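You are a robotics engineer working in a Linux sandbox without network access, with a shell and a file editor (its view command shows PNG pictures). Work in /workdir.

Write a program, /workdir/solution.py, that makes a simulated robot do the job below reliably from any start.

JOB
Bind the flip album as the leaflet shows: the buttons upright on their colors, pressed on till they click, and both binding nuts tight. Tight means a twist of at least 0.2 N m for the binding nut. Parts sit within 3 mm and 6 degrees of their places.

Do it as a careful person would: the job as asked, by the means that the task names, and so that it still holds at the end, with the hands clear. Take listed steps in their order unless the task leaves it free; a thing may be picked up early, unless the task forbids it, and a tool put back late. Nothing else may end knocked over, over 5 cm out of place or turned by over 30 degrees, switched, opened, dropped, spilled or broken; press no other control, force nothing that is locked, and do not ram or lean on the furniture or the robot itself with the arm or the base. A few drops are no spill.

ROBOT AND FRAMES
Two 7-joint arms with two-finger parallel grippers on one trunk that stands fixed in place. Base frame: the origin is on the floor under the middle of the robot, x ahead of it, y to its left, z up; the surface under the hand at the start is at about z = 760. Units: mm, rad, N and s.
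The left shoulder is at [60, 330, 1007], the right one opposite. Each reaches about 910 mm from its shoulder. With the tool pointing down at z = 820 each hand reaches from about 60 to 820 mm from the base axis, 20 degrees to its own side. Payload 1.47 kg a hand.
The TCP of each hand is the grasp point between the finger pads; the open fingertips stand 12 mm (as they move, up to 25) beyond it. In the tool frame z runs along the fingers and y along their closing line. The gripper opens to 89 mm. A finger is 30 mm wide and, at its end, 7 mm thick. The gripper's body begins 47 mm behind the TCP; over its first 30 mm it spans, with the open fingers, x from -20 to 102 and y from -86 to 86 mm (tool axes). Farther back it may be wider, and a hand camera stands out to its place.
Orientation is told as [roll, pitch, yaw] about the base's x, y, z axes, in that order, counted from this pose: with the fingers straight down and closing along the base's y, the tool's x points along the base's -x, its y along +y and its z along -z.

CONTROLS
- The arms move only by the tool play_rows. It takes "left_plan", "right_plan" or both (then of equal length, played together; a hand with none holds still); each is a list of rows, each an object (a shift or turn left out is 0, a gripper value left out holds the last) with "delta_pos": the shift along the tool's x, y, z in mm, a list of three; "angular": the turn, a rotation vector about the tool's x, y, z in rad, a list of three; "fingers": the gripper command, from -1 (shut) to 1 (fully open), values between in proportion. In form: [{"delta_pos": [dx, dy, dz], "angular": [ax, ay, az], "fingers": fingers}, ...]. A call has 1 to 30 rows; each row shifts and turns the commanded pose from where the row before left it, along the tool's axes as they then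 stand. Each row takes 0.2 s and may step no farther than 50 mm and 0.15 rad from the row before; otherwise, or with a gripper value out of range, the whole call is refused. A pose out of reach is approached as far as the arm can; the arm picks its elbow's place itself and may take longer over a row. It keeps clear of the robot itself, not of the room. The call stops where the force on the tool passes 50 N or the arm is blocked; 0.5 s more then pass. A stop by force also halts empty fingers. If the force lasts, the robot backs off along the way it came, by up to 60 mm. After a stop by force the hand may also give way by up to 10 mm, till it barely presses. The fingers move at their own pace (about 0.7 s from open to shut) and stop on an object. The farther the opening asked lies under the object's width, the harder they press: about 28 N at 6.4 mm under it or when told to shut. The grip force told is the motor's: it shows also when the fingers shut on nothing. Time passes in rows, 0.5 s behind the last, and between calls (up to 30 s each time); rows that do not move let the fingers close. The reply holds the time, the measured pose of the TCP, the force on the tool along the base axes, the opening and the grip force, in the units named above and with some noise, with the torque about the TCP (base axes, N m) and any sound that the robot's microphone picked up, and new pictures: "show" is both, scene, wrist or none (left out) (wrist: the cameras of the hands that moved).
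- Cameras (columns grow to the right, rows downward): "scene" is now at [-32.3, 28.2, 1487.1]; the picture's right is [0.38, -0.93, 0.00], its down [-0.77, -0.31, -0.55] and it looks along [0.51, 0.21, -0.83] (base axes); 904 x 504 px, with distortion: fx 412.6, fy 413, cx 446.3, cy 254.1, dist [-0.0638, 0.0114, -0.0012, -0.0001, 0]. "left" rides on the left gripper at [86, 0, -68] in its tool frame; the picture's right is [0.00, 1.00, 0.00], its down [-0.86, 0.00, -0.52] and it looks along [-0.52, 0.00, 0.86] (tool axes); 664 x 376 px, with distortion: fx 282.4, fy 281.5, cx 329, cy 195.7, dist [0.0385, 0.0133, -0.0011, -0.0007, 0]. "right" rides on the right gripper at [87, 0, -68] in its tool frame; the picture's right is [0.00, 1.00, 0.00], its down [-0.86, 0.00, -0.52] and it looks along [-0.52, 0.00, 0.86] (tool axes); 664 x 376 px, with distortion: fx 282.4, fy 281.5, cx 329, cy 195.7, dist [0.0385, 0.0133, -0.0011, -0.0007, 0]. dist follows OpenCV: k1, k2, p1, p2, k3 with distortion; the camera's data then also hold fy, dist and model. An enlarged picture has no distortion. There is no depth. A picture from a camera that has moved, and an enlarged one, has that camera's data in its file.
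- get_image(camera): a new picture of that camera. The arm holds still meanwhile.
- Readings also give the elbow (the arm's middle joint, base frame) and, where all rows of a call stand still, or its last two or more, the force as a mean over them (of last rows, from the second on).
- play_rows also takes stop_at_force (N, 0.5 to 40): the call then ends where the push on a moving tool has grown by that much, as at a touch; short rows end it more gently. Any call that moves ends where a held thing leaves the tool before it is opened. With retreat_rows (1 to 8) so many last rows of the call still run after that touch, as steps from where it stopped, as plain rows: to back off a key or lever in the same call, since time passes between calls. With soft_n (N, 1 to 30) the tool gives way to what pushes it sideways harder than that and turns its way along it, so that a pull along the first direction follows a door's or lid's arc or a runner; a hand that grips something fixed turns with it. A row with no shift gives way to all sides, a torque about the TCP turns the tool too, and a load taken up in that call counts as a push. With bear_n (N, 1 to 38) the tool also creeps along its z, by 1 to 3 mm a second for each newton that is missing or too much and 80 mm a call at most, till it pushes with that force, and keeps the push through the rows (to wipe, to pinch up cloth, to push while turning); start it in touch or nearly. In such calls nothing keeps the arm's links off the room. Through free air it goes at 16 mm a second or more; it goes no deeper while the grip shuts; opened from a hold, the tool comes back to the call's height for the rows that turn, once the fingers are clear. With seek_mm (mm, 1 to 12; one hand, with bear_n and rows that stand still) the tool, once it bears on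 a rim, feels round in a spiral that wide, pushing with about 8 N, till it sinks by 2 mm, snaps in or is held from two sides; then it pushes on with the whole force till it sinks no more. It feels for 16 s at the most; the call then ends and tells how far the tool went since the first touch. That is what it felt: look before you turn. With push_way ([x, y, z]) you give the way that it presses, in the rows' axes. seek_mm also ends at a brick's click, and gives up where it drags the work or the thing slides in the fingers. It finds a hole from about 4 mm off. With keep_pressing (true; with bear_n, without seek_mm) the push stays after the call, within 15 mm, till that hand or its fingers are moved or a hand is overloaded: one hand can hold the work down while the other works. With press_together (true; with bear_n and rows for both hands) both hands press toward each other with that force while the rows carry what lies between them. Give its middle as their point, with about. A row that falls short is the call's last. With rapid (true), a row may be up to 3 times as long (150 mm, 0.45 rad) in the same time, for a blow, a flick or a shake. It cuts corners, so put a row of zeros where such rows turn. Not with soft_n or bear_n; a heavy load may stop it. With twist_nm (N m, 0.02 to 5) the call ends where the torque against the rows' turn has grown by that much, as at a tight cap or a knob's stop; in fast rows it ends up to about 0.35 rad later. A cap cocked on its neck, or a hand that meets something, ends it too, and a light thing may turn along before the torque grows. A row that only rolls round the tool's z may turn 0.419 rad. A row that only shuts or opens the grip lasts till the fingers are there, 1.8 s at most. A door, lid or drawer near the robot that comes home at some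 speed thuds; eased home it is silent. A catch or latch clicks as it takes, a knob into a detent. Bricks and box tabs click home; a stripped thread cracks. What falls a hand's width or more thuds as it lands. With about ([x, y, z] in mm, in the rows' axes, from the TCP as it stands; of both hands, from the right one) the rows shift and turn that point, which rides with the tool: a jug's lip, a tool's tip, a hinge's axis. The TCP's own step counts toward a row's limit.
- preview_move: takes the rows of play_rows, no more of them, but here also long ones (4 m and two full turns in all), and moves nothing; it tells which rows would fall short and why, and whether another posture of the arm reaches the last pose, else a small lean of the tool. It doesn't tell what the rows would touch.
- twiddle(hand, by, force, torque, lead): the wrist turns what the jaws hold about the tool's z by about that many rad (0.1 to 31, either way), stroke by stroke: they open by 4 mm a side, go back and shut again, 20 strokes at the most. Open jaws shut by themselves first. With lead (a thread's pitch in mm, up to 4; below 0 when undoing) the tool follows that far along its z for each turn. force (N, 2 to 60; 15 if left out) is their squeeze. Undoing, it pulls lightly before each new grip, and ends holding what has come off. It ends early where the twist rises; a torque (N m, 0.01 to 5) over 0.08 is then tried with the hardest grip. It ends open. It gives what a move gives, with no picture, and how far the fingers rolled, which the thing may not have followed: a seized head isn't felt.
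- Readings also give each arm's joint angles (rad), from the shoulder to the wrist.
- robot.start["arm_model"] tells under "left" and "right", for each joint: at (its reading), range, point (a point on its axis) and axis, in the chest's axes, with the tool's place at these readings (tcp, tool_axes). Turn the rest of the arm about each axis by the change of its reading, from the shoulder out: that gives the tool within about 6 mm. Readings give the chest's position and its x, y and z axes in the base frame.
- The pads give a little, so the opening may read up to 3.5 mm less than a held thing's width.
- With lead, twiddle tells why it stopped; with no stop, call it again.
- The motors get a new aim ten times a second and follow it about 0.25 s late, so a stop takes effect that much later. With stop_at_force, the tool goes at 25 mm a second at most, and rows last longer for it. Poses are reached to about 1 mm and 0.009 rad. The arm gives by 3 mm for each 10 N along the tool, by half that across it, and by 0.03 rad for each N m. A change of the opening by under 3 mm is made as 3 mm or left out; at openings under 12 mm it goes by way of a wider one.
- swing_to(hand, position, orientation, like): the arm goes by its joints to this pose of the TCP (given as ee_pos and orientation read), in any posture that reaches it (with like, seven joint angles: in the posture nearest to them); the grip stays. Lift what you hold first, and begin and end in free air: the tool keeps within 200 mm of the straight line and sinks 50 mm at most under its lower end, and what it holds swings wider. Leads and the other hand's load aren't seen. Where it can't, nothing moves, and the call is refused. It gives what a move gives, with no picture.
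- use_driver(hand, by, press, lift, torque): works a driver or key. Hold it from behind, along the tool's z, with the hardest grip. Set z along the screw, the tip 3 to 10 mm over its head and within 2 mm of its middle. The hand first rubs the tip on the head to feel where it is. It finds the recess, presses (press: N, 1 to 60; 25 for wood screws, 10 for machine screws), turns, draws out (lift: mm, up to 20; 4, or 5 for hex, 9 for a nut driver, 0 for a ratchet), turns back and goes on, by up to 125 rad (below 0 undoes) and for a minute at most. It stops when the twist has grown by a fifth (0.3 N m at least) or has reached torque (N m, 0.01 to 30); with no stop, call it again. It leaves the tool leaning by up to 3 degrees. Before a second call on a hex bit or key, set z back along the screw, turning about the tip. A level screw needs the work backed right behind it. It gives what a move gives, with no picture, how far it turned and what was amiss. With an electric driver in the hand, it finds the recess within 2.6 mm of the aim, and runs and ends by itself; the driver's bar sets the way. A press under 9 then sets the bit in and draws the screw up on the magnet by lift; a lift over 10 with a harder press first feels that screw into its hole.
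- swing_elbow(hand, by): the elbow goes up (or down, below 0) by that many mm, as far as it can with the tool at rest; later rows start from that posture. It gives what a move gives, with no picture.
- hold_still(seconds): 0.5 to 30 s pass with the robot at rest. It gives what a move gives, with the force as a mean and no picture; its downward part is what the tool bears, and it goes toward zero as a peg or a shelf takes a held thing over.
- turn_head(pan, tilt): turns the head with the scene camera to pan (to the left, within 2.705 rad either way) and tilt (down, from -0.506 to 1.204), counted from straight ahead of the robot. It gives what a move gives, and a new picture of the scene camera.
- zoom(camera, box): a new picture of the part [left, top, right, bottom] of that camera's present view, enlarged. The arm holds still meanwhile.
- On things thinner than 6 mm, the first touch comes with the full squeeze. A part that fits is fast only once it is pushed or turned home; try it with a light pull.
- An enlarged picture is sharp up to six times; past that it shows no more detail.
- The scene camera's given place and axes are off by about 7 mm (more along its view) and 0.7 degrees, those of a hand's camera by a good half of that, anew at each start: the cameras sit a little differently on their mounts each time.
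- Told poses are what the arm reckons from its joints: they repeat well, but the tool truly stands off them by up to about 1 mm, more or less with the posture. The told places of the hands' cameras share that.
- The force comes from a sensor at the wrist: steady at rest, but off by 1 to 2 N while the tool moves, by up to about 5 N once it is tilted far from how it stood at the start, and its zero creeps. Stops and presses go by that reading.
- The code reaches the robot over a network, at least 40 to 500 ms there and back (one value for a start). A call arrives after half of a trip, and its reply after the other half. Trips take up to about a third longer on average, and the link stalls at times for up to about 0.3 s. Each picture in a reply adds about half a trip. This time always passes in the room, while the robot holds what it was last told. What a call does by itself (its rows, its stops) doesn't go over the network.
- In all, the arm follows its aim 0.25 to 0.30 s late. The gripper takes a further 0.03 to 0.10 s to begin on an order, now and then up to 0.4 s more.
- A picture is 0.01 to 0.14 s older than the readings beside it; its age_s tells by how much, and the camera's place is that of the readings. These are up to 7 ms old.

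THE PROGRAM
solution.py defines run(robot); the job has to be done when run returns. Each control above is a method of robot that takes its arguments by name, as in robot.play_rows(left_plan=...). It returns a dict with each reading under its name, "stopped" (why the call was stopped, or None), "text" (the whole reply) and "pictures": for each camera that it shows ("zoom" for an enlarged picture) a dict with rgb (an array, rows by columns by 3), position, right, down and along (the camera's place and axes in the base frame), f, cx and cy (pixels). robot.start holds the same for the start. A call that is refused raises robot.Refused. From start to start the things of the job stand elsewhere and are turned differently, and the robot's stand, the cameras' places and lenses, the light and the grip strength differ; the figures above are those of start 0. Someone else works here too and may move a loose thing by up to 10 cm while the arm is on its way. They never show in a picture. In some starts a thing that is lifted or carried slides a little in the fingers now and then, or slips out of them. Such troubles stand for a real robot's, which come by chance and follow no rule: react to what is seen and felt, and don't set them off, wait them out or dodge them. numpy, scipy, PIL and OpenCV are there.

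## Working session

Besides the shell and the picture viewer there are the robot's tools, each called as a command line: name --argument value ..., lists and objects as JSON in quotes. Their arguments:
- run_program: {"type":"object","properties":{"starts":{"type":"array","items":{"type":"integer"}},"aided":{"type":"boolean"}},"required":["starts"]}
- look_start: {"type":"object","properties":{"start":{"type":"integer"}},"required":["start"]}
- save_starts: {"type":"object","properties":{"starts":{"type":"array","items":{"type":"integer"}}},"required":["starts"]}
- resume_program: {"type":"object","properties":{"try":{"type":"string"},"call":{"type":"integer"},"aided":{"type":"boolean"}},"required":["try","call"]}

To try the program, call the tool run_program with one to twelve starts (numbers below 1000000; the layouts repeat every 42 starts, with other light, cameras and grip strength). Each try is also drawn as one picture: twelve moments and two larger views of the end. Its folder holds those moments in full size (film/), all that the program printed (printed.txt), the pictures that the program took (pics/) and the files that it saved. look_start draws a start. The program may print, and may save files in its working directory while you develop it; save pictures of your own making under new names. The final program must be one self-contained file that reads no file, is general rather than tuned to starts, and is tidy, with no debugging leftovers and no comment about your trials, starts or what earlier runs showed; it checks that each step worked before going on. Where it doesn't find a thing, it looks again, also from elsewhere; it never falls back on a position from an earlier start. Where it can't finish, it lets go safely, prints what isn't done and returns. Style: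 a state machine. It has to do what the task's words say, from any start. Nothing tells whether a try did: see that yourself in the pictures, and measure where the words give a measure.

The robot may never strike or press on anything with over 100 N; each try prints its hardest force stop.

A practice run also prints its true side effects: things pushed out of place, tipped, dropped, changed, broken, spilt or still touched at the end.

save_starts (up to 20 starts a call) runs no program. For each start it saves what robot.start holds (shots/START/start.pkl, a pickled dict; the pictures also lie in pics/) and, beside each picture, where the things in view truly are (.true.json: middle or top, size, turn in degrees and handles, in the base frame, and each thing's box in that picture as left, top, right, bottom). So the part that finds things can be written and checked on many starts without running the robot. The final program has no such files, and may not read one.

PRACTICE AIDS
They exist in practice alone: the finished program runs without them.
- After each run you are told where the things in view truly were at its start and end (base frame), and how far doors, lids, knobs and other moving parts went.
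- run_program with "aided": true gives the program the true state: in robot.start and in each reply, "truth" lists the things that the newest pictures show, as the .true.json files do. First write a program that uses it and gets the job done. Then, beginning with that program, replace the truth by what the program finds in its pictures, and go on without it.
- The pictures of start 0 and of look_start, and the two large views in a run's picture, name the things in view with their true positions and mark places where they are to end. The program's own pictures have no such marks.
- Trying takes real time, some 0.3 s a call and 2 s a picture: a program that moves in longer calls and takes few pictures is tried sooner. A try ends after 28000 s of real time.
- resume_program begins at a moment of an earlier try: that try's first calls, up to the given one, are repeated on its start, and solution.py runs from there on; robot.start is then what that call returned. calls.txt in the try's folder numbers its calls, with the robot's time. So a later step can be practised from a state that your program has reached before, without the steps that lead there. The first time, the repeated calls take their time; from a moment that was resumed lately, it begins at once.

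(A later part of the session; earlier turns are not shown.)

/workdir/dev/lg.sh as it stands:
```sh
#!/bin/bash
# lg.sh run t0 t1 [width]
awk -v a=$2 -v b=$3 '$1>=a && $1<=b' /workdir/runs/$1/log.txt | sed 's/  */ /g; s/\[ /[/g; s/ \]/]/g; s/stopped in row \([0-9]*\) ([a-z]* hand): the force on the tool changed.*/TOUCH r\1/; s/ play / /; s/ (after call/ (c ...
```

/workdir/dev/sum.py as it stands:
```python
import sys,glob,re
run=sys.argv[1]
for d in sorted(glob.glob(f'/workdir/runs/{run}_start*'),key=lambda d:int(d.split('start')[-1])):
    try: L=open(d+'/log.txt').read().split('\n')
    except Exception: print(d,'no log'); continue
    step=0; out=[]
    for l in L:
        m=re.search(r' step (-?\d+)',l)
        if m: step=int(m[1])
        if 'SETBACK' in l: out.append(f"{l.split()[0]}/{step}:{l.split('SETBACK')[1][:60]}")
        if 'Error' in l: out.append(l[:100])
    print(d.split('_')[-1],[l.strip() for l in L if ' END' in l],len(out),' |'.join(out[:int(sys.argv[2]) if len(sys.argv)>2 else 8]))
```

run_program --starts '[0,5,2,9]' --aided true

```text
start 0: the program ran to its end; ended at 1254 s after 496 calls; force stops 0; side effects: none; picture: runs/027_start0/film.png
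truly, at the start (base frame, mm): spacer strip middle [387.0, -140.0, 778.0], turned -90.0 degrees; green album page middle [423.0, 345.0, 779.0], turned -90.0 degrees; spacer strip middle [431.0, -140.0, 778.0], turned -90.0 degrees; cream album page middle [527.0, 500.0, 779.0], turned -90.0 degrees; spacer strip middle [475.0, -140.0, 778.0], turned -90.0 degrees; purple album page middle [423.0, 15.0, 779.0], turned -90.0 degrees; spacer strip middle [519.0, -140.0, 778.0], turned -90.0 degrees; orange album page middle [423.0, 500.0, 779.0], turned -90.0 degrees; spacer strip middle [563.0, -140.0, 778.0], turned -90.0 degrees; album front cover middle [527.0, 345.0, 778.0], turned -90.0 degrees; washer middle [395.0, 210.0, 776.0], turned -90.0 degrees; washer middle [395.0, 150.0, 776.0], turned -90.0 degrees; pumpkin button middle [354.0, 18.0, 769.0], turned -111.0 degrees; ghost button middle [606.0, 75.0, 765.0], turned 5.0 degrees; cat button middle [552.0, -6.0, 771.0], turned 70.0 degrees; bat button middle [584.0, 306.0, 771.0], turned 86.0 degrees
truly, at the end (base frame, mm): spacer strip middle [496.0, 181.0, 816.0], turned -89.0 degrees; green album page middle [475.0, 181.0, 791.0], turned -89.0 degrees; spacer strip middle [495.0, 181.0, 800.0], turned -89.0 degrees; cream album page middle [475.0, 180.0, 799.0], turned -89.0 degrees; spacer strip middle [495.0, 180.0, 784.0], turned -90.0 degrees; purple album page middle [475.0, 181.0, 807.0], turned -89.0 degrees; spacer strip middle [495.0, 181.0, 792.0], turned -89.0 degrees; orange album page middle [476.0, 180.0, 815.0], turned -89.0 degrees; spacer strip middle [495.0, 181.0, 808.0], turned -89.0 degrees; album front cover middle [475.0, 181.0, 822.0], turned -89.0 degrees; washer middle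 [494.0, 221.0, 823.0], turned 8.0 degrees; washer middle [496.0, 141.0, 823.0], turned 54.0 degrees; pumpkin button middle [462.0, 222.0, 827.0], turned -89.0 degrees; ghost button middle [462.0, 194.0, 827.0], turned -89.0 degrees; cat button middle [463.0, 166.0, 827.0], turned -89.0 degrees; bat button middle [463.0, 138.0, 827.0], turned -89.0 degrees
The album is bound.

start 5: the program ran to its end; ended at 2162 s after 792 calls; force stops 0; side effects: none; picture: runs/027_start5/film.png
truly, at the start (base frame, mm): spacer strip middle [537.0, -240.0, 778.0], turned -90.0 degrees; green album page middle [573.0, 245.0, 779.0], turned -90.0 degrees; spacer strip middle [581.0, -240.0, 778.0], turned -90.0 degrees; cream album page middle [677.0, 400.0, 779.0], turned -90.0 degrees; spacer strip middle [625.0, -240.0, 778.0], turned -90.0 degrees; purple album page middle [573.0, -85.0, 779.0], turned -90.0 degrees; spacer strip middle [669.0, -240.0, 778.0], turned -90.0 degrees; orange album page middle [573.0, 400.0, 779.0], turned -90.0 degrees; spacer strip middle [713.0, -240.0, 778.0], turned -90.0 degrees; album front cover middle [677.0, 245.0, 778.0], turned -90.0 degrees; washer middle [545.0, 110.0, 776.0], turned -90.0 degrees; washer middle [545.0, 50.0, 776.0], turned -90.0 degrees; pumpkin button middle [503.0, -193.0, 768.0], turned -24.0 degrees; ghost button middle [725.0, 3.0, 771.0], turned 40.0 degrees; cat button middle [632.0, -36.0, 771.0], turned -51.0 degrees; bat button middle [755.0, -300.0, 765.0], turned -137.0 degrees
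truly, at the end (base frame, mm): green album page middle [554.0, 111.0, 789.0], turned -151.0 degrees; cream album page middle [553.0, 109.0, 797.0], turned -151.0 degrees; purple album page middle [553.0, 108.0, 805.0], turned -151.0 degrees; orange album page middle [553.0, 106.0, 813.0], turned -151.0 degrees; album front cover middle [553.0, 105.0, 820.0], turned -151.0 degrees; washer middle [597.0, 107.0, 824.0], turned -171.0 degrees; washer middle [528.0, 68.0, 814.0], turned 12.0 degrees; pumpkin button middle [583.0, 136.0, 831.0], turned -151.0 degrees; ghost button middle [558.0, 122.0, 828.0], turned -151.0 degrees; cat button middle [534.0, 109.0, 824.0], turned -151.0 degrees; bat button middle [510.0, 96.0, 821.0], turned -151.0 degrees; binding nut middle [705.0, 79.0, 775.0], turned -113.0 degrees; binding nut middle [597.0, 106.0, 834.0], turned -173.0 degrees
Not done: nut, nut

start 2: the program ran to its end; ended at 1376 s after 523 calls; force stops 0; side effects: none; picture: runs/027_start2/film.png
truly, at the start (base frame, mm): spacer strip middle [387.0, -240.0, 778.0], turned -90.0 degrees; green album page middle [423.0, 245.0, 779.0], turned -90.0 degrees; spacer strip middle [431.0, -240.0, 778.0], turned -90.0 degrees; cream album page middle [527.0, 400.0, 779.0], turned -90.0 degrees; spacer strip middle [475.0, -240.0, 778.0], turned -90.0 degrees; purple album page middle [423.0, -85.0, 779.0], turned -90.0 degrees; spacer strip middle [519.0, -240.0, 778.0], turned -90.0 degrees; orange album page middle [423.0, 400.0, 779.0], turned -90.0 degrees; spacer strip middle [563.0, -240.0, 778.0], turned -90.0 degrees; album front cover middle [527.0, 245.0, 778.0], turned -90.0 degrees; washer middle [395.0, 110.0, 776.0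], turned -90.0 degrees; washer middle [395.0, 50.0, 776.0], turned -90.0 degrees; pumpkin button middle [609.0, -39.0, 765.0], turned -71.0 degrees; ghost button middle [355.0, 55.0, 769.0], turned 27.0 degrees; cat button middle [517.0, -64.0, 771.0], turned 171.0 degrees; bat button middle [595.0, 204.0, 769.0], turned 8.0 degrees
truly, at the end (base frame, mm): spacer strip middle [495.0, 80.0, 816.0], turned -90.0 degrees; green album page middle [475.0, 80.0, 791.0], turned -90.0 degrees; spacer strip middle [496.0, 80.0, 800.0], turned -90.0 degrees; cream album page middle [476.0, 80.0, 799.0], turned -90.0 degrees; spacer strip middle [495.0, 80.0, 784.0], turned -90.0 degrees; purple album page middle [475.0, 80.0, 807.0], turned -89.0 degrees; spacer strip middle [495.0, 80.0, 792.0], turned -90.0 degrees; orange album page middle [476.0, 80.0, 815.0], turned -90.0 degrees; spacer strip middle [495.0, 80.0, 808.0], turned -90.0 degrees; album front cover middle [475.0, 80.0, 822.0], turned -90.0 degrees; washer middle [495.0, 120.0, 823.0], turned 53.0 degrees; washer middle [496.0, 40.0, 823.0], turned -99.0 degrees; pumpkin button middle [462.0, 122.0, 827.0], turned -90.0 degrees; ghost button middle [462.0, 94.0, 827.0], turned -90.0 degrees; cat button middle [462.0, 66.0, 827.0], turned -90.0 degrees; bat button middle [462.0, 38.0, 827.0], turned -90.0 degrees
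The album is bound.

start 9: the program ran to its end; ended at 1687 s after 598 calls; force stops 0; side effects: none; picture: runs/027_start9/film.png
truly, at the start (base frame, mm): spacer strip middle [337.0, -140.0, 778.0], turned -90.0 degrees; green album page middle [373.0, 345.0, 779.0], turned -90.0 degrees; spacer strip middle [381.0, -140.0, 778.0], turned -90.0 degrees; cream album page middle [477.0, 500.0, 779.0], turned -90.0 degrees; spacer strip middle [425.0, -140.0, 778.0], turned -90.0 degrees; purple album page middle [373.0, 15.0, 779.0], turned -90.0 degrees; spacer strip middle [469.0, -140.0, 778.0], turned -90.0 degrees; orange album page middle [373.0, 500.0, 779.0], turned -90.0 degrees; spacer strip middle [513.0, -140.0, 778.0], turned -90.0 degrees; album front cover middle [477.0, 345.0, 778.0], turned -90.0 degrees; washer middle [345.0, 210.0, 776.0], turned -90.0 degrees; washer middle [345.0, 150.0, 776.0], turned -90.0 degrees; pumpkin button middle [558.0, 35.0, 765.0], turned 62.0 degrees; ghost button middle [552.0, 223.0, 765.0], turned -33.0 degrees; cat button middle [488.0, 121.0, 771.0], turned 103.0 degrees; bat button middle [535.0, -38.0, 771.0], turned -3.0 degrees
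truly, at the end (base frame, mm): spacer strip middle [446.0, 180.0, 816.0], turned -90.0 degrees; green album page middle [425.0, 180.0, 791.0], turned -90.0 degrees; spacer strip middle [445.0, 180.0, 800.0], turned -89.0 degrees; cream album page middle [425.0, 180.0, 799.0], turned -90.0 degrees; spacer strip middle [445.0, 180.0, 784.0], turned -89.0 degrees; purple album page middle [425.0, 180.0, 807.0], turned -90.0 degrees; spacer strip middle [445.0, 180.0, 792.0], turned -90.0 degrees; orange album page middle [426.0, 179.0, 815.0], turned -90.0 degrees; spacer strip middle [445.0, 180.0, 808.0], turned -90.0 degrees; album front cover middle [426.0, 180.0, 822.0], turned -90.0 degrees; washer middle [445.0, 220.0, 823.0], turned -24.0 degrees; washer middle [446.0, 140.0, 823.0], turned -24.0 degrees; pumpkin button middle [412.0, 222.0, 826.0], turned -90.0 degrees; ghost button middle [413.0, 194.0, 826.0], turned -90.0 degrees; cat button middle [413.0, 166.0, 826.0], turned -90.0 degrees; bat button middle [413.0, 138.0, 826.0], turned -89.0 degrees
The album is bound.
```

```bash
cd /workdir; python dev/sum.py 027 16; t=$(grep "step 16" runs/027_start5/log.txt | head -1 | awk '{print $1}'); dev/lg.sh 027_start5 $t 2000 180 | head -90
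```

```text
start0 ['1254.2 END 18'] 0 
start2 ['1375.3 END 18'] 0 
start5 ['2161.5 END 16'] 14 363.3/6: the spacer did not go on |1445.3/16: the nut does not get tight |1936.7/16: the nut does not get tight |1947.2/16: the nut is not in its place |1972.3/16: the nut is not where it was seen |1992.9/16: the nut is not where it was seen |2018.6/16: the nut is not where it was seen |2044.6/16: there is no way to pick up the nut |2126.7/16: the album does not show clearly |2128.8/16: the album does not show clearly |2130.9/16: the album does not show clearly |2133.1/16: the album does not show clearly |2135.2/16: the album does not show clearly |2137.3/16: the album does not show clearly
start9 ['1687.0 END 18'] 7 479.9/10: the fingers met something over the pumpkin button |496.5/10: the fingers met something over the pumpkin button |513.5/10: the fingers met something over the pumpkin button |530.3/10: the fingers met something over the pumpkin button |547.2/10: the fingers met something over the pumpkin button |564.3/10: the fingers met something over the pumpkin button |581.0/10: the fingers met something over the pumpkin button
 846.8 c455 l 4 [624.9 44.7 933.4] [0. 0.01 2.88] F [0.8 0.5 0.1] w 70.0 0.1 
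 846.8 measure#86 washer 0.87 shift [-0.65 -0.03 1.33] turn [-0.23 0.63 -0.01] [644.77 38.92 824.97] yaw -0.1 lean [-0.2 0.6] | err [-0.25 -0.08 0.17] true yaw 52.0 tilt 0
 846.8 CHOOSE step 16 (c 456)
 846.8 plan nut left binds gap 12 w 24.8 G [-9.6 0. 15.15] yaw 0.0 lean [0. -4.6] tool [716.31 57.06 801.03] yaw 5.7 lean [0.5 -4.6] goal [645.51 118.95 843.64] yaw -45.1 lean [0. 
 846.8 LOOK step 16 (c 456)
 852.5 c457 l 23 [725.2 68.6 896.8] [-0.1 -0.18 0.11] F [0.8 0.5 0.4] w 70.0 0.2 
 852.5 measure#87 nut 0.74 shift [0.88 2.13 0.57] turn [0.14 -0.49 6.79] [726.74 60.15 786.45] yaw 12.5 lean [0.2 -0.5] 
 852.5 CHOOSE step 16 (c 458)
 852.5 plan nut left binds gap 12 w 24.8 G [-9.6 0. 15.15] yaw 0.0 lean [0. -4.6] tool [717.66 58.05 801.1] yaw 12.5 lean [1. -4.5] goal [645.51 118.95 843.64] yaw -45.1 lean [0. 0
 852.5 PICK step 16 (c 458)
 855.2 c459 l 4 [717.1 58.1 831.] [-0. -0.08 0.21] F [0.9 0.6 -0.1] w 37.1 0.0 
 857.7 c460 l 9 3.0 [717.3 58.2 823.8] [-0. -0.08 0.21] F [1.1 0.4 0.] w 37.1 0.0 
 860.1 c461 l 8 3.0 [717.6 57.8 812.3] [-0. -0.08 0.22] F [1. 0.5 0.1] w 37.1 0.0 
 862.6 c462 l 9 3.0 [717.5 57.7 801.] [-0. -0.08 0.22] F [1.1 0.5 0.4] w 37.1 0.1 
 864.3 c463 l 1 [717.4 57.6 801.1] [-0. -0.08 0.22] F [1. 0.4 0.4] w 24.8 21.5 
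 865.7 c464 l 3 [717.1 57.8 813.1] [-0. -0.08 0.22] F [0.9 0.2 -0.1] w 24.8 21.7 
 865.7 CARRY step 16 (c 464)
 872.5 c465 l 30 [668.6 102.8 869.6] [0.08 0. -2.14] F [1.2 0.4 -0.4] w 24.8 21.1 
 875.2 c466 l 10 [651.3 118.3 878.9] [0. -0.08 -0.79] F [0.7 1. 0.2] w 24.8 21.6 
 875.2 ALIGN step 16 (c 466)
 875.2 measure#88 nut 0.81 shift [0.14 -0.11 -1.66] turn [0.49 -0.23 0.11] [658.33 111.32 862.49] yaw -44.9 lean [0.4 -0.8] 
 875.2 mark#89 0.88 shift [-0.46 1.32 -0.]
 875.2 mark#90 0.88 shift [-0.27 0.79 -0.]
 875.2 album shift [-0.01 0.44 -0.68] [625.45 79.42 779.56] yaw -0.2 lean [0. 0.]
 875.2 INSERT step 16 (c 469)
 877.6 c470 l 2 [638.3 126.6 878.6] [-0.01 -0.08 -0.79] F [1.1 0.4 -0.3] w 24.8 21.2 
 879.5 c471 l 6 3.0 [638.6 125.7 875.1] [-0.01 -0.08 -0.79] F [1.5 0.5 -0.3] w 24.8 22.0 
 881.5 c472 l 6 3.0 [639.1 127. 871.5] [-0.01 -0.08 -0.79] F [1.2 0.4 0.] w 24.8 21.7 
 884.2 c473 l 9 3.0 [638.7 127.2 866.6] [-0.01 -0.08 -0.8] F [0.9 0.7 0.6] w 24.8 21.2 TOUCH r9
 884.2 START_NUT step 16 (c 473)
 890.9 c474 l 30 [643.2 109.5 865.9] [-0.01 -0.08 1.32] F [0.9 0.5 -0.3] w 24.8 21.0 
 892.6 c475 l 5 [637.4 113.6 865.9] [-0.01 -0.08 0.62] F [0. 0.9 0.] w 24.8 21.6 
 893.8 c476 l 1 [637.6 113.3 866.2] [-0.01 -0.08 0.62] F [1.3 0.2 0.1] w 28.9 0.1 
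 893.8 TIGHTEN step 16 (c 476)
 898.0 c477 l 17 [645.8 118.2 886.5] [-0. -0.01 2.76] F [1.6 0. 0.4] w 36.7 0.1 
 898.9 c478 l 1 [646.2 119.1 886.3] [-0. -0. 2.75] F [1.2 0.2 0.2] w 36.7 0.1 
 901.5 c479 l 9 3.0 [645.6 119. 861.4] [-0. -0. 2.76] F [0.9 0.2 0.1] w 36.7 0.0 
 941.9 c480 twid l 0 [644.7 119. 860.9] [0. -0.01 0.18] F [0.9 0.1 0.5] w 37.7 0.0 12.008 
 946.5 c481 l 19 [644.5 119. 861.1] [0. 0. 2.76] F [0.5 0.4 0.] w 37.1 0.2 
 947.4 c482 l 1 3.0 [645.7 119. 860.5] [0. 0. 2.76] F [0.9 0.3 0.3] w 37.7 0.1 
 988.3 c483 twid l 0 [644.6 119.2 859.3] [0.01 -0.01 0.18] F [1.5 0.2 0.6] w 36.7 0.0 12.008 
 992.8 c484 l 19 [645.1 119.1 859.5] [0. -0. 2.76] F [1.4 0.2 0.5] w 36.7 0.0 
 994.1 c485 l 3 3.0 [644.9 120.1 860.4] [0. -0. 2.76] F [1.5 0.3 0.5] w 36.7 0.2 
 1031.8 c486 twid l 0 [645.8 119.6 859.8] [0.01 -0. 0.19] F [1.3 0.3 0.6] w 37.7 0.1 8.552 it turns too hard, or the strokes slip, at about 0.25 N m
 1036.4 c487 l 19 [645.8 119.4 859.7] [-0. 0. 2.76] F [1.3 0.3 0.6] w 37.7 0.0 
 1037.5 c488 l 2 3.0 [646.1 119.2 861.] [-0. 0. 2.76] F [1.2 0.2 0.3] w 37.7 0.1 
 1052.9 c489 twid l 0 [645.7 118.9 861.2] [0.01 0. 2.88] F [1.3 0.5 0.7] w 37.7 0.1 0.576 the twist at the wrist rose to the torque asked for
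 1053.8 c490 l 1 [646.1 119.6 861.5] [-0. 0. 2.76] F [1.4 0.2 0.5] w 37.7 0.1 
 1054.7 c491 l 1 3.0 [645.7 119.5 860.5] [-0. 0. 2.76] F [1.3 0.1 0.7] w 37.7 0.0 
 1063.4 c492 twid l 0 [645. 119.4 860.3] [0. 0. 1.26] F [1.3 0.2 0.6] w 37.7 0.0 1.501 
 1066.4 c493 l 11 [645.5 119.9 860.2] [0. 0. 2.76] F [1.6 0.2 0.6] w 37.7 0.0 
 1067.3 c494 l 1 3.0 [645.5 119.6 860.4] [0. 0. 2.76] F [1.6 0.3 0.6] w 37.7 0.0 
 1083.1 c495 twid l 0 [644.8 119. 861.4] [0. 0. 2.8] F [1.3 0.3 1.] w 37.7 0.0 0.89 the twist at the wrist rose to the torque asked for
 1084.0 c496 l 1 [645.9 119.2 861.2] [0. 0. 2.77] F [1.6 0.2 0.8] w 37.7 0.1 
 1085.0 c497 l 1 3.0 [645.7 119.2 861.1] [0. 0. 2.77] F [1.5 0.3 0.7] w 37.7 0.1 
 1094.2 c498 twid l 0 [646.2 119.9 860.9] [0. 0. 1.26] F [1.1 0.2 0.8] w 37.7 0.1 1.501 
 1097.2 c499 l 11 [645.2 119.3 860.9] [-0.01 0.01 2.76] F [1. 0.4 1.] w 37.7 0.1 
 1098.2 c500 l 1 3.0 [645.3 119.2 861.] [-0. -0. 2.76] F [1.3 0.5 0.8] w 37.7 0.1 
 1128.0 c501 twid l 0 [644.9 119.3 860.8] [-0. 0. 2.18] F [1.5 0.4 0.7] w 36.7 0.1 3.019 the twist at the wrist rose to the torque asked for
 1129.8 c502 l 5 [645.5 119. 860.8] [0. 0. 2.76] F [1.3 -0.2 0.5] w 36.7 0.1 
 1130.8 c503 l 1 3.0 [646. 119.7 860.7] [0. 0. 2.76] F [1.5 0.3 0.7] w 36.7 0.1 
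 1139.1 c504 twid l 0 [645. 119.7 860.8] [-0. -0. 1.26] F [1.5 0.2 0.8] w 37.7 0.0 1.501 
 1142.2 c505 l 11 [646.4 118.9 860.6] [0. 0. 2.76] F [1.6 0. 0.9] w 37.7 0.1 
 1143.1 c506 l 1 3.0 [645.6 119. 860.2] [0. 0. 2.76] F [1.4 0.3 0.9] w 37.7 0.0 
 1173.6 c507 twid l 0 [645.5 119.2 860.2] [0.01 -0. 1.5] F [1.4 0.3 0.8] w 37.7 0.0 4.084 it turns too hard, or the strokes slip, at about 0.32 N m
 1176.3 c508 l 10 [646. 119.4 859.9] [-0. -0. 2.76] F [1.6 0.2 1.1] w 37.7 0.0 
 1177.4 c509 l 2 3.0 [646. 119. 861.4] [-0. -0. 2.76] F [1.4 0.3 0.9] w 37.7 0.0 
 1191.9 c510 twid l 0 [646.2 118.3 861.5] [0. 0.01 2.18] F [1.5 0.2 1.] w 37.7 0.1 0.489 the twist at the wrist rose to the torque asked for
 1193.6 c511 l 5 [645.8 119.5 861.5] [0. 0. 2.76] F [1.6 0.2 1.1] w 37.7 0.0 
 1194.5 c512 l 1 3.0 [645.2 118.9 860.3] [0. 0. 2.76] F [1.4 0.2 0.8] w 37.7 0.0 
 1203.2 c513 twid l 0 [645.4 119.2 860.4] [-0.01 0. 1.26] F [1.4 0.2 1.1] w 37.7 0.0 1.501 
 1206.1 c514 l 11 [646.2 119.3 860.9] [-0. -0. 2.76] F [1.9 0. 1.4] w 37.7 0.0 
 1207.0 c515 l 1 3.0 [645.3 119. 860.7] [-0. -0. 2.75] F [1.2 0. 0.9] w 37.7 0.0 
 1235.4 c516 twid l 0 [644.8 119.4 861.2] [0. -0. 2.56] F [1.1 0.2 0.8] w 37.7 0.0 3.019 the twist at the wrist rose to the torque asked for
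 1236.6 c517 l 2 [645.8 118.8 861.2] [0. 0. 2.76] F [1. 0.2 0.9] w 37.7 0.0 
 1237.5 c518 l 1 3.0 [645.9 118.8 861.2] [0. 0. 2.76] F [1.2 0.2 1.1] w 37.7 0.1 
 1246.8 c519 twid l 0 [645.2 119.7 860.6] [0. 0. 1.27] F [1.1 0. 1.] w 37.7 0.1 1.501 
 1249.7 c520 l 11 [645.5 119.8 860.9] [0. -0. 2.75] F [1. 0.2 0.7] w 37.7 0.0 
 1250.7 c521 l 1 3.0 [645.6 119.7 861.] [0. -0. 2.75] F [1. 0. 0.6] w 37.7 0.1 
 1280.3 c522 twid l 0 [645.2 119.7 861.3] [-0. -0.01 1.66] F [1.2 0.1 0.8] w 37.7 0.0 3.91 the twist at the wrist rose to the torque asked for
 1282.7 c523 l 8 [645.4 119.1 861.1] [0. 0. 2.76] F [1.3 0.3 0.9] w 37.7 0.0 
 1283.6 c524 l 1 3.0 [645.4 118.9 861.4] [0. 0. 2.76] F [1.4 0.3 1.1] w 37.7 0.1 
 1292.8 c525 twid l 0 [646.1 119.1 861.3] [-0. -0. 1.26] F [1.1 0.2 0.8] w 37.7 0.1 1.501 
 1295.8 c526 l 11 [645.5 119.2 861.1] [0. 0. 2.76] F [1.2 0.5 1.] w 37.7 0.1 
 1296.7 c527 l 1 3.0 [645.2 118.9 860.9] [0.01 0. 2.76] F [1. 0.3 0.9] w 37.7 0.1 
 1325.4 c528 twid l 0 [645.4 118.9 859.8] [0. 0. 2.37] F [1.2 0.1 1.] w 37.7 0.1 3.211 the twist at the wrist rose to the torque asked for
 1326.7 c529 l 3 [645.8 119.2 859.8] [0. 0. 2.76] F [0.8 0.2 0.8] w 37.7 0.0 
 1327.8 c530 l 2 3.0 [645.9 119.4 861.3] [0. 0. 2.76] F [1. 0.1 0.9] w 37.7 0.1 
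 1337.4 c531 twid l 0 [645.4 119.8 861.] [0. 0. 1.26] F [1. 0.3 1.2] w 37.7 0.1 1.501 
 1340.3 c532 l 11 [645.5 119.7 861.1] [0. 0. 2.76] F [1.2 0. 1.] w 37.7 0.0 
```

View /workdir/runs/027_start0/film.png

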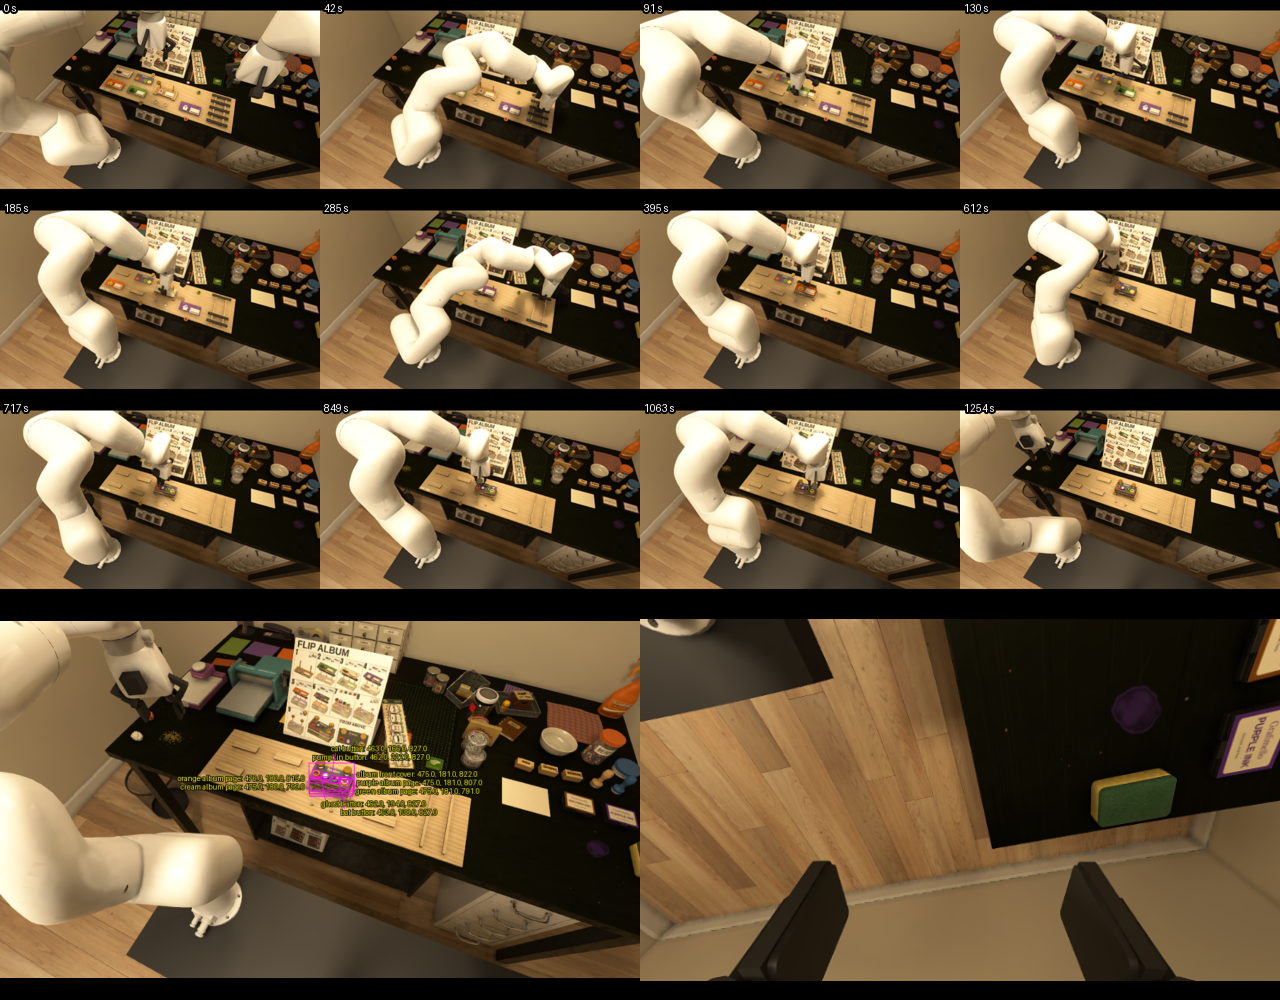

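```bash
cd /workdir; for s in 0 2 9; do echo == $s; grep -E "twid|measure.*nut|START_NUT|CHECK step 1[67]" runs/027_start$s/log.txt | sed 's/  */ /g; s/\[ /[/g; s/ \]/]/g; s/F \[.*\] w/w/' | cut -c1-170; done; dev/lg.sh 027_start5 1925 2046 170 | grep -v " c[0-9]* [lr] "; grep -n "twiddle" runs/027_start5/calls.txt | head -5
```

```text
== 0
 763.4 measure#83 nut 0.91 shift [2.57 -0.3 0.34] turn [-0.24 0.05 0.76] [530.86 246.27 786.36] yaw -5.4 lean [-0.2 0.1] 
 781.0 measure#84 nut 0.88 shift [-0.39 0.5 -1.52] turn [-0.2 0.25 0.02] [503.3 206.11 862.89] yaw 119.6 lean [-0.4 -0.4] 
 790.1 START_NUT step 16 (after call 435)
 849.0 c442 twid l 0 [495.3 219.7 861.3] [-0.01 0.01 0.31] w 37.6 0.1 12.008 
 895.6 c445 twid l 0 [495.7 220. 861.4] [-0.01 0.01 0.31] w 37.6 0.1 12.008 
 948.9 c448 twid l 0 [496.2 219.6 861.] [-0.01 -0.01 2.16] w 37.6 0.0 9.425 the twist at the wrist rose to the torque asked for
 966.5 c451 twid l 0 [495.2 218.8 862.2] [0. 0. 2.08] w 37.2 0.1 0.524 the twist at the wrist rose to the torque asked for
 967.7 CHECK step 16 (after call 452)
 969.5 measure#87 nut 0.89 shift [-0.04 -0.65 1.93] turn [-0.02 0.09 0.61] [495.67 218.23 846.16] yaw 0.7 lean [-0. 0.1] 
 973.2 measure#88 nut 0.90 shift [0.32 -0.26 0.24] turn [0.2 0.09 2.05] [352.1 286.46 780.28] yaw 3.1 lean [0.2 0.1] 
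 995.5 measure#89 nut 0.92 shift [0.11 -0.06 -1.44] turn [0.07 -0.19 0.02] [506.42 139.36 862.38] yaw -75.0 lean [-0.2 -0.] 
 1004.0 START_NUT step 17 (after call 470)
 1062.8 c477 twid l 0 [494.9 139.3 860.9] [0. 0. 0.27] w 37.6 0.1 12.008 
 1109.8 c480 twid l 0 [495.5 140. 860.5] [-0.01 0.01 0.16] w 37.6 0.1 12.008 
 1166.3 c483 twid l 0 [495.1 140.3 859.9] [-0.01 0.01 1.8] w 36.8 0.1 9.896 the twist at the wrist rose to the torque asked for
 1187.8 c486 twid l 0 [495.2 139.4 861.9] [0. 0. 1.64] w 37.6 0.1 1.501 
 1228.7 c489 twid l 0 [494.7 139.9 861.9] [0. 0. 2.13] w 37.6 0.1 3.176 the twist at the wrist rose to the torque asked for
 1245.2 c492 twid l 0 [496.4 139.9 861.6] [0.01 0. 2.55] w 37.2 0.1 0.628 the twist at the wrist rose to the torque asked for
 1246.5 CHECK step 17 (after call 493)
 1248.4 measure#91 nut 0.97 shift [0.74 0.61 1.74] turn [-0.23 0.16 4.3] [496.69 139.82 845.97] yaw 4.4 lean [-0.2 0.2] 
== 2
 878.4 measure#83 nut 0.82 shift [0.2 -0.67 0.83] turn [-0.12 -0.18 -0.93] [583.65 86.12 786.86] yaw -0.2 lean [-0.1 -0.2] 
 902.1 measure#84 nut 0.89 shift [0.16 -0.27 -1.35] turn [0.15 -0.32 -0.13] [520.61 105.75 861.86] yaw -74.9 lean [-0.1 -0.5] 
 912.3 START_NUT step 16 (after call 451)
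 971.4 c458 twid l 0 [494.6 119.4 860.1] [-0. -0.01 0.12] w 37.2 0.1 12.008 
 1018.4 c461 twid l 0 [495.8 119.3 861.1] [0. -0.01 0.11] w 37.6 0.0 12.008 
 1073.7 c464 twid l 0 [495. 119.1 859.8] [0.01 -0.01 2.3] w 37.6 0.1 9.477 the twist at the wrist rose to the torque asked for
 1088.8 c467 twid l 0 [495.4 119. 862.2] [-0. 0. 2.38] w 37.6 0.1 0.175 the twist at the wrist rose to the torque asked for
 1090.2 CHECK step 16 (after call 468)
 1092.2 measure#87 nut 0.91 shift [0.48 -1.04 2.38] turn [-0.24 -0.08 -5.2] [495.62 118.72 846.59] yaw -4.9 lean [-0.2 -0.1] 
 1096.5 measure#88 nut 0.89 shift [0.58 -0.72 3.03] turn [0.04 -0.29 -5.4] [495.72 119.04 847.25] yaw -5.1 lean [0. -0.3] 
 1100.8 measure#89 nut 0.89 shift [0.2 -1.73 2.2] turn [-0.12 -0.08 -5.37] [495.35 118.03 846.41] yaw -5.1 lean [-0.1 -0.1] 
 1120.1 c478 twid l 0 [495.4 119.3 862.9] [-0. 0.01 2.35] w 37.2 0.0 0.297 the twist at the wrist rose to the torque asked for
 1136.8 c481 twid l 0 [495. 119.2 862.] [0. 0. 1.96] w 36.4 0.0 0.541 the twist at the wrist rose to the torque asked for
 1138.2 CHECK step 16 (after call 482)
 1140.2 measure#90 nut 0.85 shift [0.13 -1.58 1.9] turn [-0.25 -0.04 7.62] [495.28 118.18 846.11] yaw 7.9 lean [-0.2 -0.1] 
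 1145.0 measure#91 nut 0.86 shift [0.37 -0.64 0.23] turn [0.11 -0.24 -0.64] [537.05 -11.81 786.32] yaw 4.2 lean [0.1 -0.2] 
 1169.0 measure#92 nut 0.90 shift [0.03 -0.07 -0.96] turn [0.1 -0.18 -0.] [496.07 35.03 862.91] yaw -59.8 lean [-0.1 -0.4] 
 1178.5 START_NUT step 17 (after call 500)
 1238.1 c507 twid l 0 [494.6 40.2 859.2] [0. 0.01 -0.02] w 37.2 0.2 12.008 
 1285.1 c510 twid l 0 [494.9 40.2 860.9] [-0. -0.01 -0.03] w 37.6 0.1 12.008 
 1329.8 c513 twid l 0 [496.6 39.1 861.1] [-0. 0. -0.25] w 37.6 0.0 8.901 it turns too hard, or the strokes slip, at about 0.24 N m
 1348.8 c516 twid l 0 [494.9 38.9 862.2] [-0. 0. 2.19] w 37.6 0.0 0.175 the twist at the wrist rose to the torque asked for
 1365.1 c519 twid l 0 [495.6 38.3 862.1] [-0. 0. 2.13] w 37.6 0.1 0.384 the twist at the wrist rose to the torque asked for
 1367.3 CHECK step 17 (after call 520)
 1369.3 measure#94 nut 0.92 shift [1.19 -0.06 2.16] turn [-0.2 -0.19 -6.] [496.95 38.99 846.38] yaw -5.7 lean [-0.2 -0.2] 
== 9
 940.0 measure#92 nut 0.86 shift [0.73 -0.17 -0.66] turn [-0.12 0.19 -2.07] [498.11 224.54 785.29] yaw -6.9 lean [-0.1 0.2] 
 957.2 measure#93 nut 0.87 shift [-1.03 -0.48 -0.93] turn [-0.5 -0.62 0.12] [449.2 220.04 863.21] yaw 30.2 lean [-0.1 -0.8] 
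 966.6 START_NUT step 16 (after call 505)
 1025.4 c512 twid r 0 [444.2 220.4 862.] [0. -0. 1.5] w 37.6 0.1 12.008 
 1072.6 c515 twid r 0 [444.2 220.2 861.3] [0.01 -0. 1.49] w 37.6 0.1 12.008 
 1127.0 c518 twid r 0 [445.5 220.9 859.3] [0.01 -0.01 -2.17] w 37.6 0.1 9.076 it turns too hard, or the strokes slip, at about 0.32 N m
 1143.8 c521 twid r 0 [445.9 220.2 862.5] [0. -0. -2.96] w 37.6 0.0 0.541 the twist at the wrist rose to the torque asked for
 1156.3 c524 twid r 0 [444.3 219.9 862.4] [0. 0. 2.57] w 36.4 0.1 1.501 
 1189.2 c527 twid r 0 [445.4 220.2 862.] [0. 0. -2.71] w 37.2 0.0 4.555 the twist at the wrist rose to the torque asked for
 1207.0 c530 twid r 0 [445.9 220.3 862.8] [0. 0. -2.73] w 37.2 0.2 0.89 the twist at the wrist rose to the torque asked for
 1208.3 CHECK step 16 (after call 531)
 1210.2 measure#96 nut 0.90 shift [0.11 0.05 2.09] turn [0.09 0.05 -5.04] [445.67 220.41 846.44] yaw -4.9 lean [0.1 0.1] 
 1216.0 measure#97 nut 0.95 shift [-0.23 0.28 -0.5] turn [-0.76 3.09 -1.18] [332.68 108.18 785.7] yaw -1.2 lean [-0.1 -0.5] 
 1232.3 measure#98 nut 0.90 shift [-0.73 -0.09 -1.2] turn [-0.49 -0.54 -0.39] [449.14 140.39 862.25] yaw 14.7 lean [-0.4 -0.7] 
 1240.9 START_NUT step 17 (after call 548)
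 1299.6 c555 twid r 0 [444.8 139.6 860.2] [-0.01 -0. 1.45] w 37.2 0.1 12.008 
 1346.2 c558 twid r 0 [444.7 139.2 860.8] [0.01 0. 1.45] w 37.6 0.1 12.008 
 1403.1 c561 twid r 0 [445.5 139.7 861.1] [0.01 0. 2.85] w 37.6 0.1 10.036 the twist at the wrist rose to the torque asked for
 1416.0 c564 twid r 0 [445.3 140.4 862.3] [0. 0. 2.53] w 37.6 0.1 1.501 
 1485.3 c567 twid r 0 [444.7 139.8 862.6] [0.01 -0. -2.45] w 37.6 0.1 9.041 the twist at the wrist rose to the torque asked for
 1496.5 c570 twid r 0 [445.1 140.4 862.4] [-0. 0. 2.52] w 37.6 0.1 1.501 
 1514.8 c573 twid r 0 [445.5 139.9 861.6] [-0. -0.01 -2.89] w 37.6 0.2 0.646 the twist at the wrist rose to the torque asked for
 1526.4 c576 twid r 0 [444.8 140.6 861.9] [0. 0. 2.53] w 37.2 0.0 1.501 
 1562.3 c579 twid r 0 [444.6 139.9 862.6] [0. 0. 2.37] w 37.6 0.1 4.241 the twist at the wrist rose to the torque asked for
 1575.8 c582 twid r 0 [445.4 140.3 862.3] [0. -0. 2.53] w 37.6 0.2 1.501 
 1608.6 c585 twid r 0 [445.1 140.6 862.8] [0. 0. -2.98] w 37.6 0.1 3.787 the twist at the wrist rose to the torque asked for
 1620.9 c588 twid r 0 [444.6 140.2 861.9] [0. 0. 2.53] w 37.6 0.0 1.501 
 1657.2 c591 twid r 0 [444.5 139.5 862.4] [-0.01 -0.01 2.07] w 37.6 0.0 5.044 the twist at the wrist rose to the torque asked for
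 1676.4 c594 twid r 0 [444.1 139.6 861.9] [-0. -0. -3.05] w 37.2 0.0 0.506 the twist at the wrist rose to the torque asked for
 1677.7 CHECK step 17 (after call 595)
 1679.6 measure#100 nut 0.93 shift [1.06 0.55 1.77] turn [-0.05 0.09 -0.43] [446. 140.46 846.12] yaw -0.3 lean [-0. 0.1] 
 1928.6 c674 twid l 0 [646.2 119.7 861.] [0. 0. 2.83] F [0.7 0.9 0.3] w 0.0 17.4 0.0 the jaws are shut, and hold nothing
 1932.7 c677 twid l 0 [645.3 118.6 860.4] [0. 0. 2.82] F [0.6 0.6 0.5] w 0.0 17.4 0.0 the jaws are shut, and hold nothing
 1936.7 c680 twid l 0 [645.3 119.7 861.4] [0. 0. 2.83] F [0.6 0.7 0.6] w 0.0 17.4 0.0 the jaws are shut, and hold nothing
 1936.7 !! SETBACK the nut does not get tight
 1936.7 RECOVER step 16 (c 680)
 1937.9 CHECK step 16 (c 681)
 1939.7 measure#94 nut 0.13 shift [0.94 1.67 -0.89] turn [6.04 2.49 -6.31] [646.53 121.02 842.07] yaw -6.5 lean [6.2 2.1] 
 1943.4 measure#95 nut 0.07 shift [-0.52 3.83 -0.62] turn [6.9 1.2 1.68] [645.07 123.18 842.33] yaw 1.5 lean [6.9 1.3] 
 1947.2 measure#96 nut 0.15 shift [2.58 3.15 5.31] turn [6.87 -1.22 -6.92] [648.16 122.5 848.26] yaw -7.1 lean [6.8 -1.7] 
 1947.2 !! SETBACK the nut is not in its place
 1947.2 RECOVER step 16 (c 687)
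 1947.2 SEARCH step 16 (c 687)
 1951.3 sightings#97 0 of 1 missing ['nut']
 1957.7 sightings#98 1 of 1 missing []
 1957.7 nut 0.69 [-89.46 1.45 22.42] yaw 5.6 lean [9.4 -5.7]
 1957.7 CHOOSE step 16 (c 695)
 1957.7 plan nut left binds gap 12 w 24.8 G [0.81 1.41 15.79] yaw 60.0 lean [-4. 2.3] tool [535.71 79.73 802.48] yaw 65.2 lean [5.2 -3.9] goal [645.59 119.35 842.96] yaw 
 1957.7 LOOK step 16 (c 695)
 1968.5 measure#102 nut 0.43 shift [-3.39 -2.93 -6.86] turn [0.66 2.83 -6.73] [533.24 77.9 779.81] yaw -1.2 lean [9.9 -2.9] 
 1972.3 measure#103 nut 0.21 shift [-4.54 2.59 -1.3] turn [-10.27 8.67 -4.67] [532.09 83.42 785.36] yaw 0.7 lean [-1.4 2.3] 
 1972.3 !! SETBACK the nut is not where it was seen
 1972.3 RECOVER step 16 (c 700)
 1972.3 SEARCH step 16 (c 700)
 1975.5 sightings#104 0 of 1 missing ['nut']
 1981.3 sightings#105 1 of 1 missing []
 1981.3 nut 0.70 [-89.59 1.37 22.57] yaw 5.0 lean [9.9 -5.8]
 1981.3 CHOOSE step 16 (c 708)
 1981.3 plan nut left binds gap 12 w 24.8 G [0.81 1.41 15.79] yaw 60.0 lean [-4. 2.3] tool [535.58 79.48 802.61] yaw 64.7 lean [5.8 -3.9] goal [645.59 119.35 842.96] yaw 
 1981.3 LOOK step 16 (c 708)
 1989.0 measure#109 nut 0.40 shift [-3.73 -2.98 -3.61] turn [-21.89 11. -2.63] [532.77 77.78 783.21] yaw 1.8 lean [-12.6 3.9] 
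 1992.9 measure#110 nut 0.23 shift [-5.92 1.83 -3.38] turn [0.88 -2.54 -7.59] [530.58 82.58 783.44] yaw -3.0 lean [10.8 -8.4] 
 1992.9 !! SETBACK the nut is not where it was seen
 1992.9 RECOVER step 16 (c 712)
 1992.9 SEARCH step 16 (c 712)
 1997.5 sightings#111 0 of 1 missing ['nut']
 2003.6 sightings#112 1 of 1 missing []
 2003.6 nut 0.71 [-89.59 1.36 22.53] yaw 4.4 lean [9.6 -5.9]
 2003.6 CHOOSE step 16 (c 720)
 2003.6 plan nut left binds gap 12 w 24.8 G [0.81 1.41 15.79] yaw 60.0 lean [-4. 2.3] tool [535.58 79.56 802.59] yaw 64.1 lean [5.4 -3.9] goal [645.59 119.35 842.96] yaw 
 2003.6 LOOK step 16 (c 720)
 2014.8 measure#116 nut 0.42 shift [-3.45 -4.15 -3.34] turn [-11.01 20.51 -8.52] [533.06 76.59 783.44] yaw -3.3 lean [-1.6 14.5] 
 2018.6 measure#117 nut 0.23 shift [10.56 7.42 6.11] turn [-9.05 -11.69 -0.02] [547.07 88.16 792.9] yaw 2.7 lean [1.1 -18.2] 
 2018.6 !! SETBACK the nut is not where it was seen
 2018.6 RECOVER step 16 (c 725)
 2018.6 SEARCH step 16 (c 725)
 2021.7 sightings#118 0 of 1 missing ['nut']
 2027.5 sightings#119 0 of 1 missing ['nut']
 2038.6 sightings#123 0 of 1 missing ['nut']
 2040.9 sightings#124 1 of 1 missing []
 2040.9 nut 0.83 [86.28 -150.7 22.33] yaw 0.5 lean [-1.4 0.1]
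 2040.9 CHOOSE step 16 (c 738)
 2040.9 plan nut left RELAY gap 6 w 24.8 G [0. 12.9 14.36] yaw 90.0 lean [-34.4 0.] tool [710.21 -59.47 802.7] yaw 90.3 lean [-34.4 -0.2] goal [704.81 108.36 787.06] yaw 
 2040.9 LOOK step 16 (c 738)
 2044.6 measure#125 nut 0.82 shift [0.68 0.98 -1.97] turn [-0.55 -0.22 -2.51] [710.95 -71.39 786.37] yaw -2.2 lean [-0.6 -0.2] 
 2044.6 CHOOSE step 16 (c 740)
 2044.6 !! SETBACK there is no way to pick up the nut
 2044.6 RECOVER step 16 (c 740)
 2044.6 SEARCH step 16 (c 740)
480:480 941.9 s twiddle
483:483 988.3 s twiddle
486:486 1031.8 s twiddle
489:489 1052.9 s twiddle
492:492 1063.4 s twiddle
```

```bash
cd /workdir; grep -E "twid|TIGHTEN|CHECK step 16|measure.*nut" runs/027_start5/log.txt | sed 's/  */ /g; s/\[ /[/g; s/ \]/]/g; s/the twist at the wrist rose to the//' | cut -c1-150 | sed -n 22,62p; sed -n 478,484p runs/027_start5/calls.txt; ls runs/027_start5/film runs/027_start5/pics | head -30
```

```text
 1383.6 c534 twid l 0 [645.4 119. 860.9] [-0. -0. -2.15] F [0.9 -0.2 1.] w 37.7 0.1 4.485  torque asked for
 1405.2 c537 twid l 0 [645.7 120. 860.9] [0. 0. 1.27] F [0.9 0.1 0.9] w 37.7 0.0 1.501 
 1445.3 c540 twid l 0 [645. 119.8 860.9] [-0. 0. 1.77] F [0.7 0. 1.] w 37.7 0.0 3.019  torque asked for
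 1446.5 CHECK step 16 (after call 541)
 1448.3 measure#91 nut 0.85 shift [-0.47 -1.3 2.86] turn [-0.5 -0.2 -2.24] [645.12 118.05 845.82] yaw -2.4 lean [-0.5 -0.2] 
 1452.0 measure#92 nut 0.92 shift [0.77 -0.79 3.48] turn [0. -0.24 -2.18] [646.36 118.56 846.44] yaw -2.4 lean [-0. -0.2] 
 1455.8 measure#93 nut 0.85 shift [-0.38 -1.24 2.94] turn [-0.42 -0.25 -2.18] [645.21 118.11 845.89] yaw -2.4 lean [-0.4 -0.2] 
 1455.8 TIGHTEN step 16 (after call 547)
 1489.3 c551 twid l 0 [645.2 119.3 861.3] [-0. 0.01 2.65] F [0.9 0.1 0.9] w 37.7 0.1 3.316  torque asked for
 1500.1 c554 twid l 0 [645.7 119.9 860.7] [0. 0. 1.33] F [0.9 0. 0.9] w 37.7 0.1 1.501 
 1531.8 c557 twid l 0 [645.8 119.4 861.] [0. 0. 2.44] F [0.9 0. 0.9] w 37.7 0.1 3.194  torque asked for
 1542.4 c560 twid l 0 [646. 119.4 861.] [-0. -0. 1.32] F [1.1 0.1 0.9] w 36.7 0.1 1.501 
 1587.7 c563 twid l 0 [645.1 120. 861.4] [-0.01 -0.01 -1.93] F [1. 0.2 0.7] w 37.7 0.0 4.224 it turns too hard, or the strokes slip, at about 0.34 N m
 1626.8 c566 twid l 0 [645.4 119.3 861.8] [-0. 0. 2.57] F [0.8 0.4 0.9] w 37.7 0.1 3.334  torque asked for
 1645.7 c569 twid l 0 [646.1 120.8 861.5] [-0. 0. 1.24] F [1.1 0.4 0.8] w 37.7 0.0 1.501 
 1679.3 c572 twid l 0 [645.5 119.6 860.2] [0. -0. 1.99] F [1. 0.3 0.9] w 37.7 0.0 3.648  torque asked for
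 1699.5 c575 twid l 0 [646.1 120.5 861.6] [0. 0. 1.21] F [1.3 0.3 1.2] w 37.7 0.1 1.501 
 1732.6 c578 twid l 0 [649.1 121.6 861.6] [-0. -0. 1.4] F [1.2 0.6 1.] w 37.7 0.0 4.241 it turns too hard, or the strokes slip, at about 0.33 N m
 1767.2 c581 twid l 0 [643.2 118.1 863.] [-0.01 -0.01 1.44] F [0.9 0.6 1.] w 37.7 0.0 4.084 it turns too hard, or the strokes slip, at about 0.31 N m
 1804.8 c584 twid l 0 [639.9 111.7 861.2] [-0.02 0. 2.82] F [0.8 0.6 1.] w 0.0 17.3 6.283 the grip shut on nothing
 1809.0 c587 twid l 0 [645.2 119.4 861.3] [0. 0. 2.82] F [0.6 0.5 1.] w 0.0 17.6 0.0 the jaws are shut, and hold nothing
 1813.1 c590 twid l 0 [645.4 119.3 860.2] [0. 0. 2.83] F [0.8 0.4 1.] w 0.0 17.7 0.0 the jaws are shut, and hold nothing
 1817.2 c593 twid l 0 [645.4 119.3 860.2] [0. 0. 2.83] F [1. 0.5 1.] w 0.0 18.2 0.0 the jaws are shut, and hold nothing
 1821.4 c596 twid l 0 [646.3 119.4 861.2] [0. 0. 2.82] F [0.7 0.5 1.] w 0.0 18.3 0.0 the jaws are shut, and hold nothing
 1825.6 c599 twid l 0 [645.3 119.2 860.5] [0. 0. 2.83] F [0.9 0.5 1.1] w 0.0 17.8 0.0 the jaws are shut, and hold nothing
 1829.7 c602 twid l 0 [645.3 119.2 860.5] [0. 0. 2.82] F [0.9 0.5 1.1] w 0.0 17.9 0.0 the jaws are shut, and hold nothing
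 1833.8 c605 twid l 0 [646.5 119.5 861.4] [0. 0. 2.83] F [0.8 0.6 0.7] w 0.0 18.4 0.0 the jaws are shut, and hold nothing
 1837.9 c608 twid l 0 [645. 119.5 860.6] [0. 0. 2.82] F [0.7 0.7 0.9] w 0.0 17.9 0.0 the jaws are shut, and hold nothing
 1842.1 c611 twid l 0 [646.2 119.5 860.6] [0. 0. 2.83] F [0.9 0.5 0.9] w 0.0 17.9 0.0 the jaws are shut, and hold nothing
 1846.2 c614 twid l 0 [645.1 119.5 860.7] [0. 0. 2.82] F [0.6 0.8 0.9] w 0.0 18.2 0.0 the jaws are shut, and hold nothing
 1850.4 c617 twid l 0 [645.8 119.1 860.7] [0. 0. 2.83] F [0.7 0.7 0.8] w 0.0 17.4 0.0 the jaws are shut, and hold nothing
 1854.5 c620 twid l 0 [645.8 119. 860.7] [0. 0. 2.82] F [0.8 0.6 0.7] w 0.0 18.0 0.0 the jaws are shut, and hold nothing
 1858.6 c623 twid l 0 [645.3 119.6 860.6] [0. 0. 2.83] F [0.8 0.6 0.7] w 0.0 17.8 0.0 the jaws are shut, and hold nothing
 1862.7 c626 twid l 0 [645.3 119.6 860.7] [0. 0. 2.82] F [0.9 0.5 0.7] w 0.0 18.0 0.0 the jaws are shut, and hold nothing
 1866.8 c629 twid l 0 [645.3 119.6 860.7] [0. 0. 2.83] F [0.8 0.7 0.7] w 0.0 17.7 0.0 the jaws are shut, and hold nothing
 1870.9 c632 twid l 0 [646.1 118.3 860.9] [0. -0. 2.82] F [1. 0.5 0.8] w 0.0 18.3 0.0 the jaws are shut, and hold nothing
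 1875.1 c635 twid l 0 [645.8 119.8 860.7] [0. 0. 2.83] F [0.6 0.5 0.8] w 0.0 17.9 0.0 the jaws are shut, and hold nothing
 1879.2 c638 twid l 0 [644.7 119.8 860.8] [0. 0. 2.82] F [0.8 0.5 0.8] w 0.0 18.1 0.0 the jaws are shut, and hold nothing
 1883.2 c641 twid l 0 [646. 118.9 861.] [0. 0. 2.83] F [0.8 0.6 0.6] w 0.0 18.1 0.0 the jaws are shut, and hold nothing
 1887.3 c644 twid l 0 [646.2 119.6 860.8] [0. 0. 2.82] F [1. 0.5 0.5] w 0.0 18.3 0.0 the jaws are shut, and hold nothing
 1891.4 c647 twid l 0 [645.5 119.8 861.1] [0. 0. 2.83] F [0.7 0.8 0.7] w 0.0 17.9 0.0 the jaws are shut, and hold nothing
478 898.9 s play_rows
479 901.5 s play_rows
480 941.9 s twiddle
481 946.5 s play_rows
482 947.4 s play_rows
483 988.3 s twiddle
484 992.8 s play_rows
runs/027_start5/film:
00_0s.png
01_62s.png
02_112s.png
03_229s.png
04_361s.png
05_553s.png
06_760s.png
07_942s.png
08_1192s.png
09_1733s.png
10_1981s.png
11_2162s.png

runs/027_start5/pics:
000_left.json
000_left.png
000_right.json
000_right.png
000_scene.json
000_scene.png
003_scene.json
003_scene.png
004_zoom.json
004_zoom.png
005_zoom.json
005_zoom.png
006_zoom.json
006_zoom.png
007_zoom.json
```

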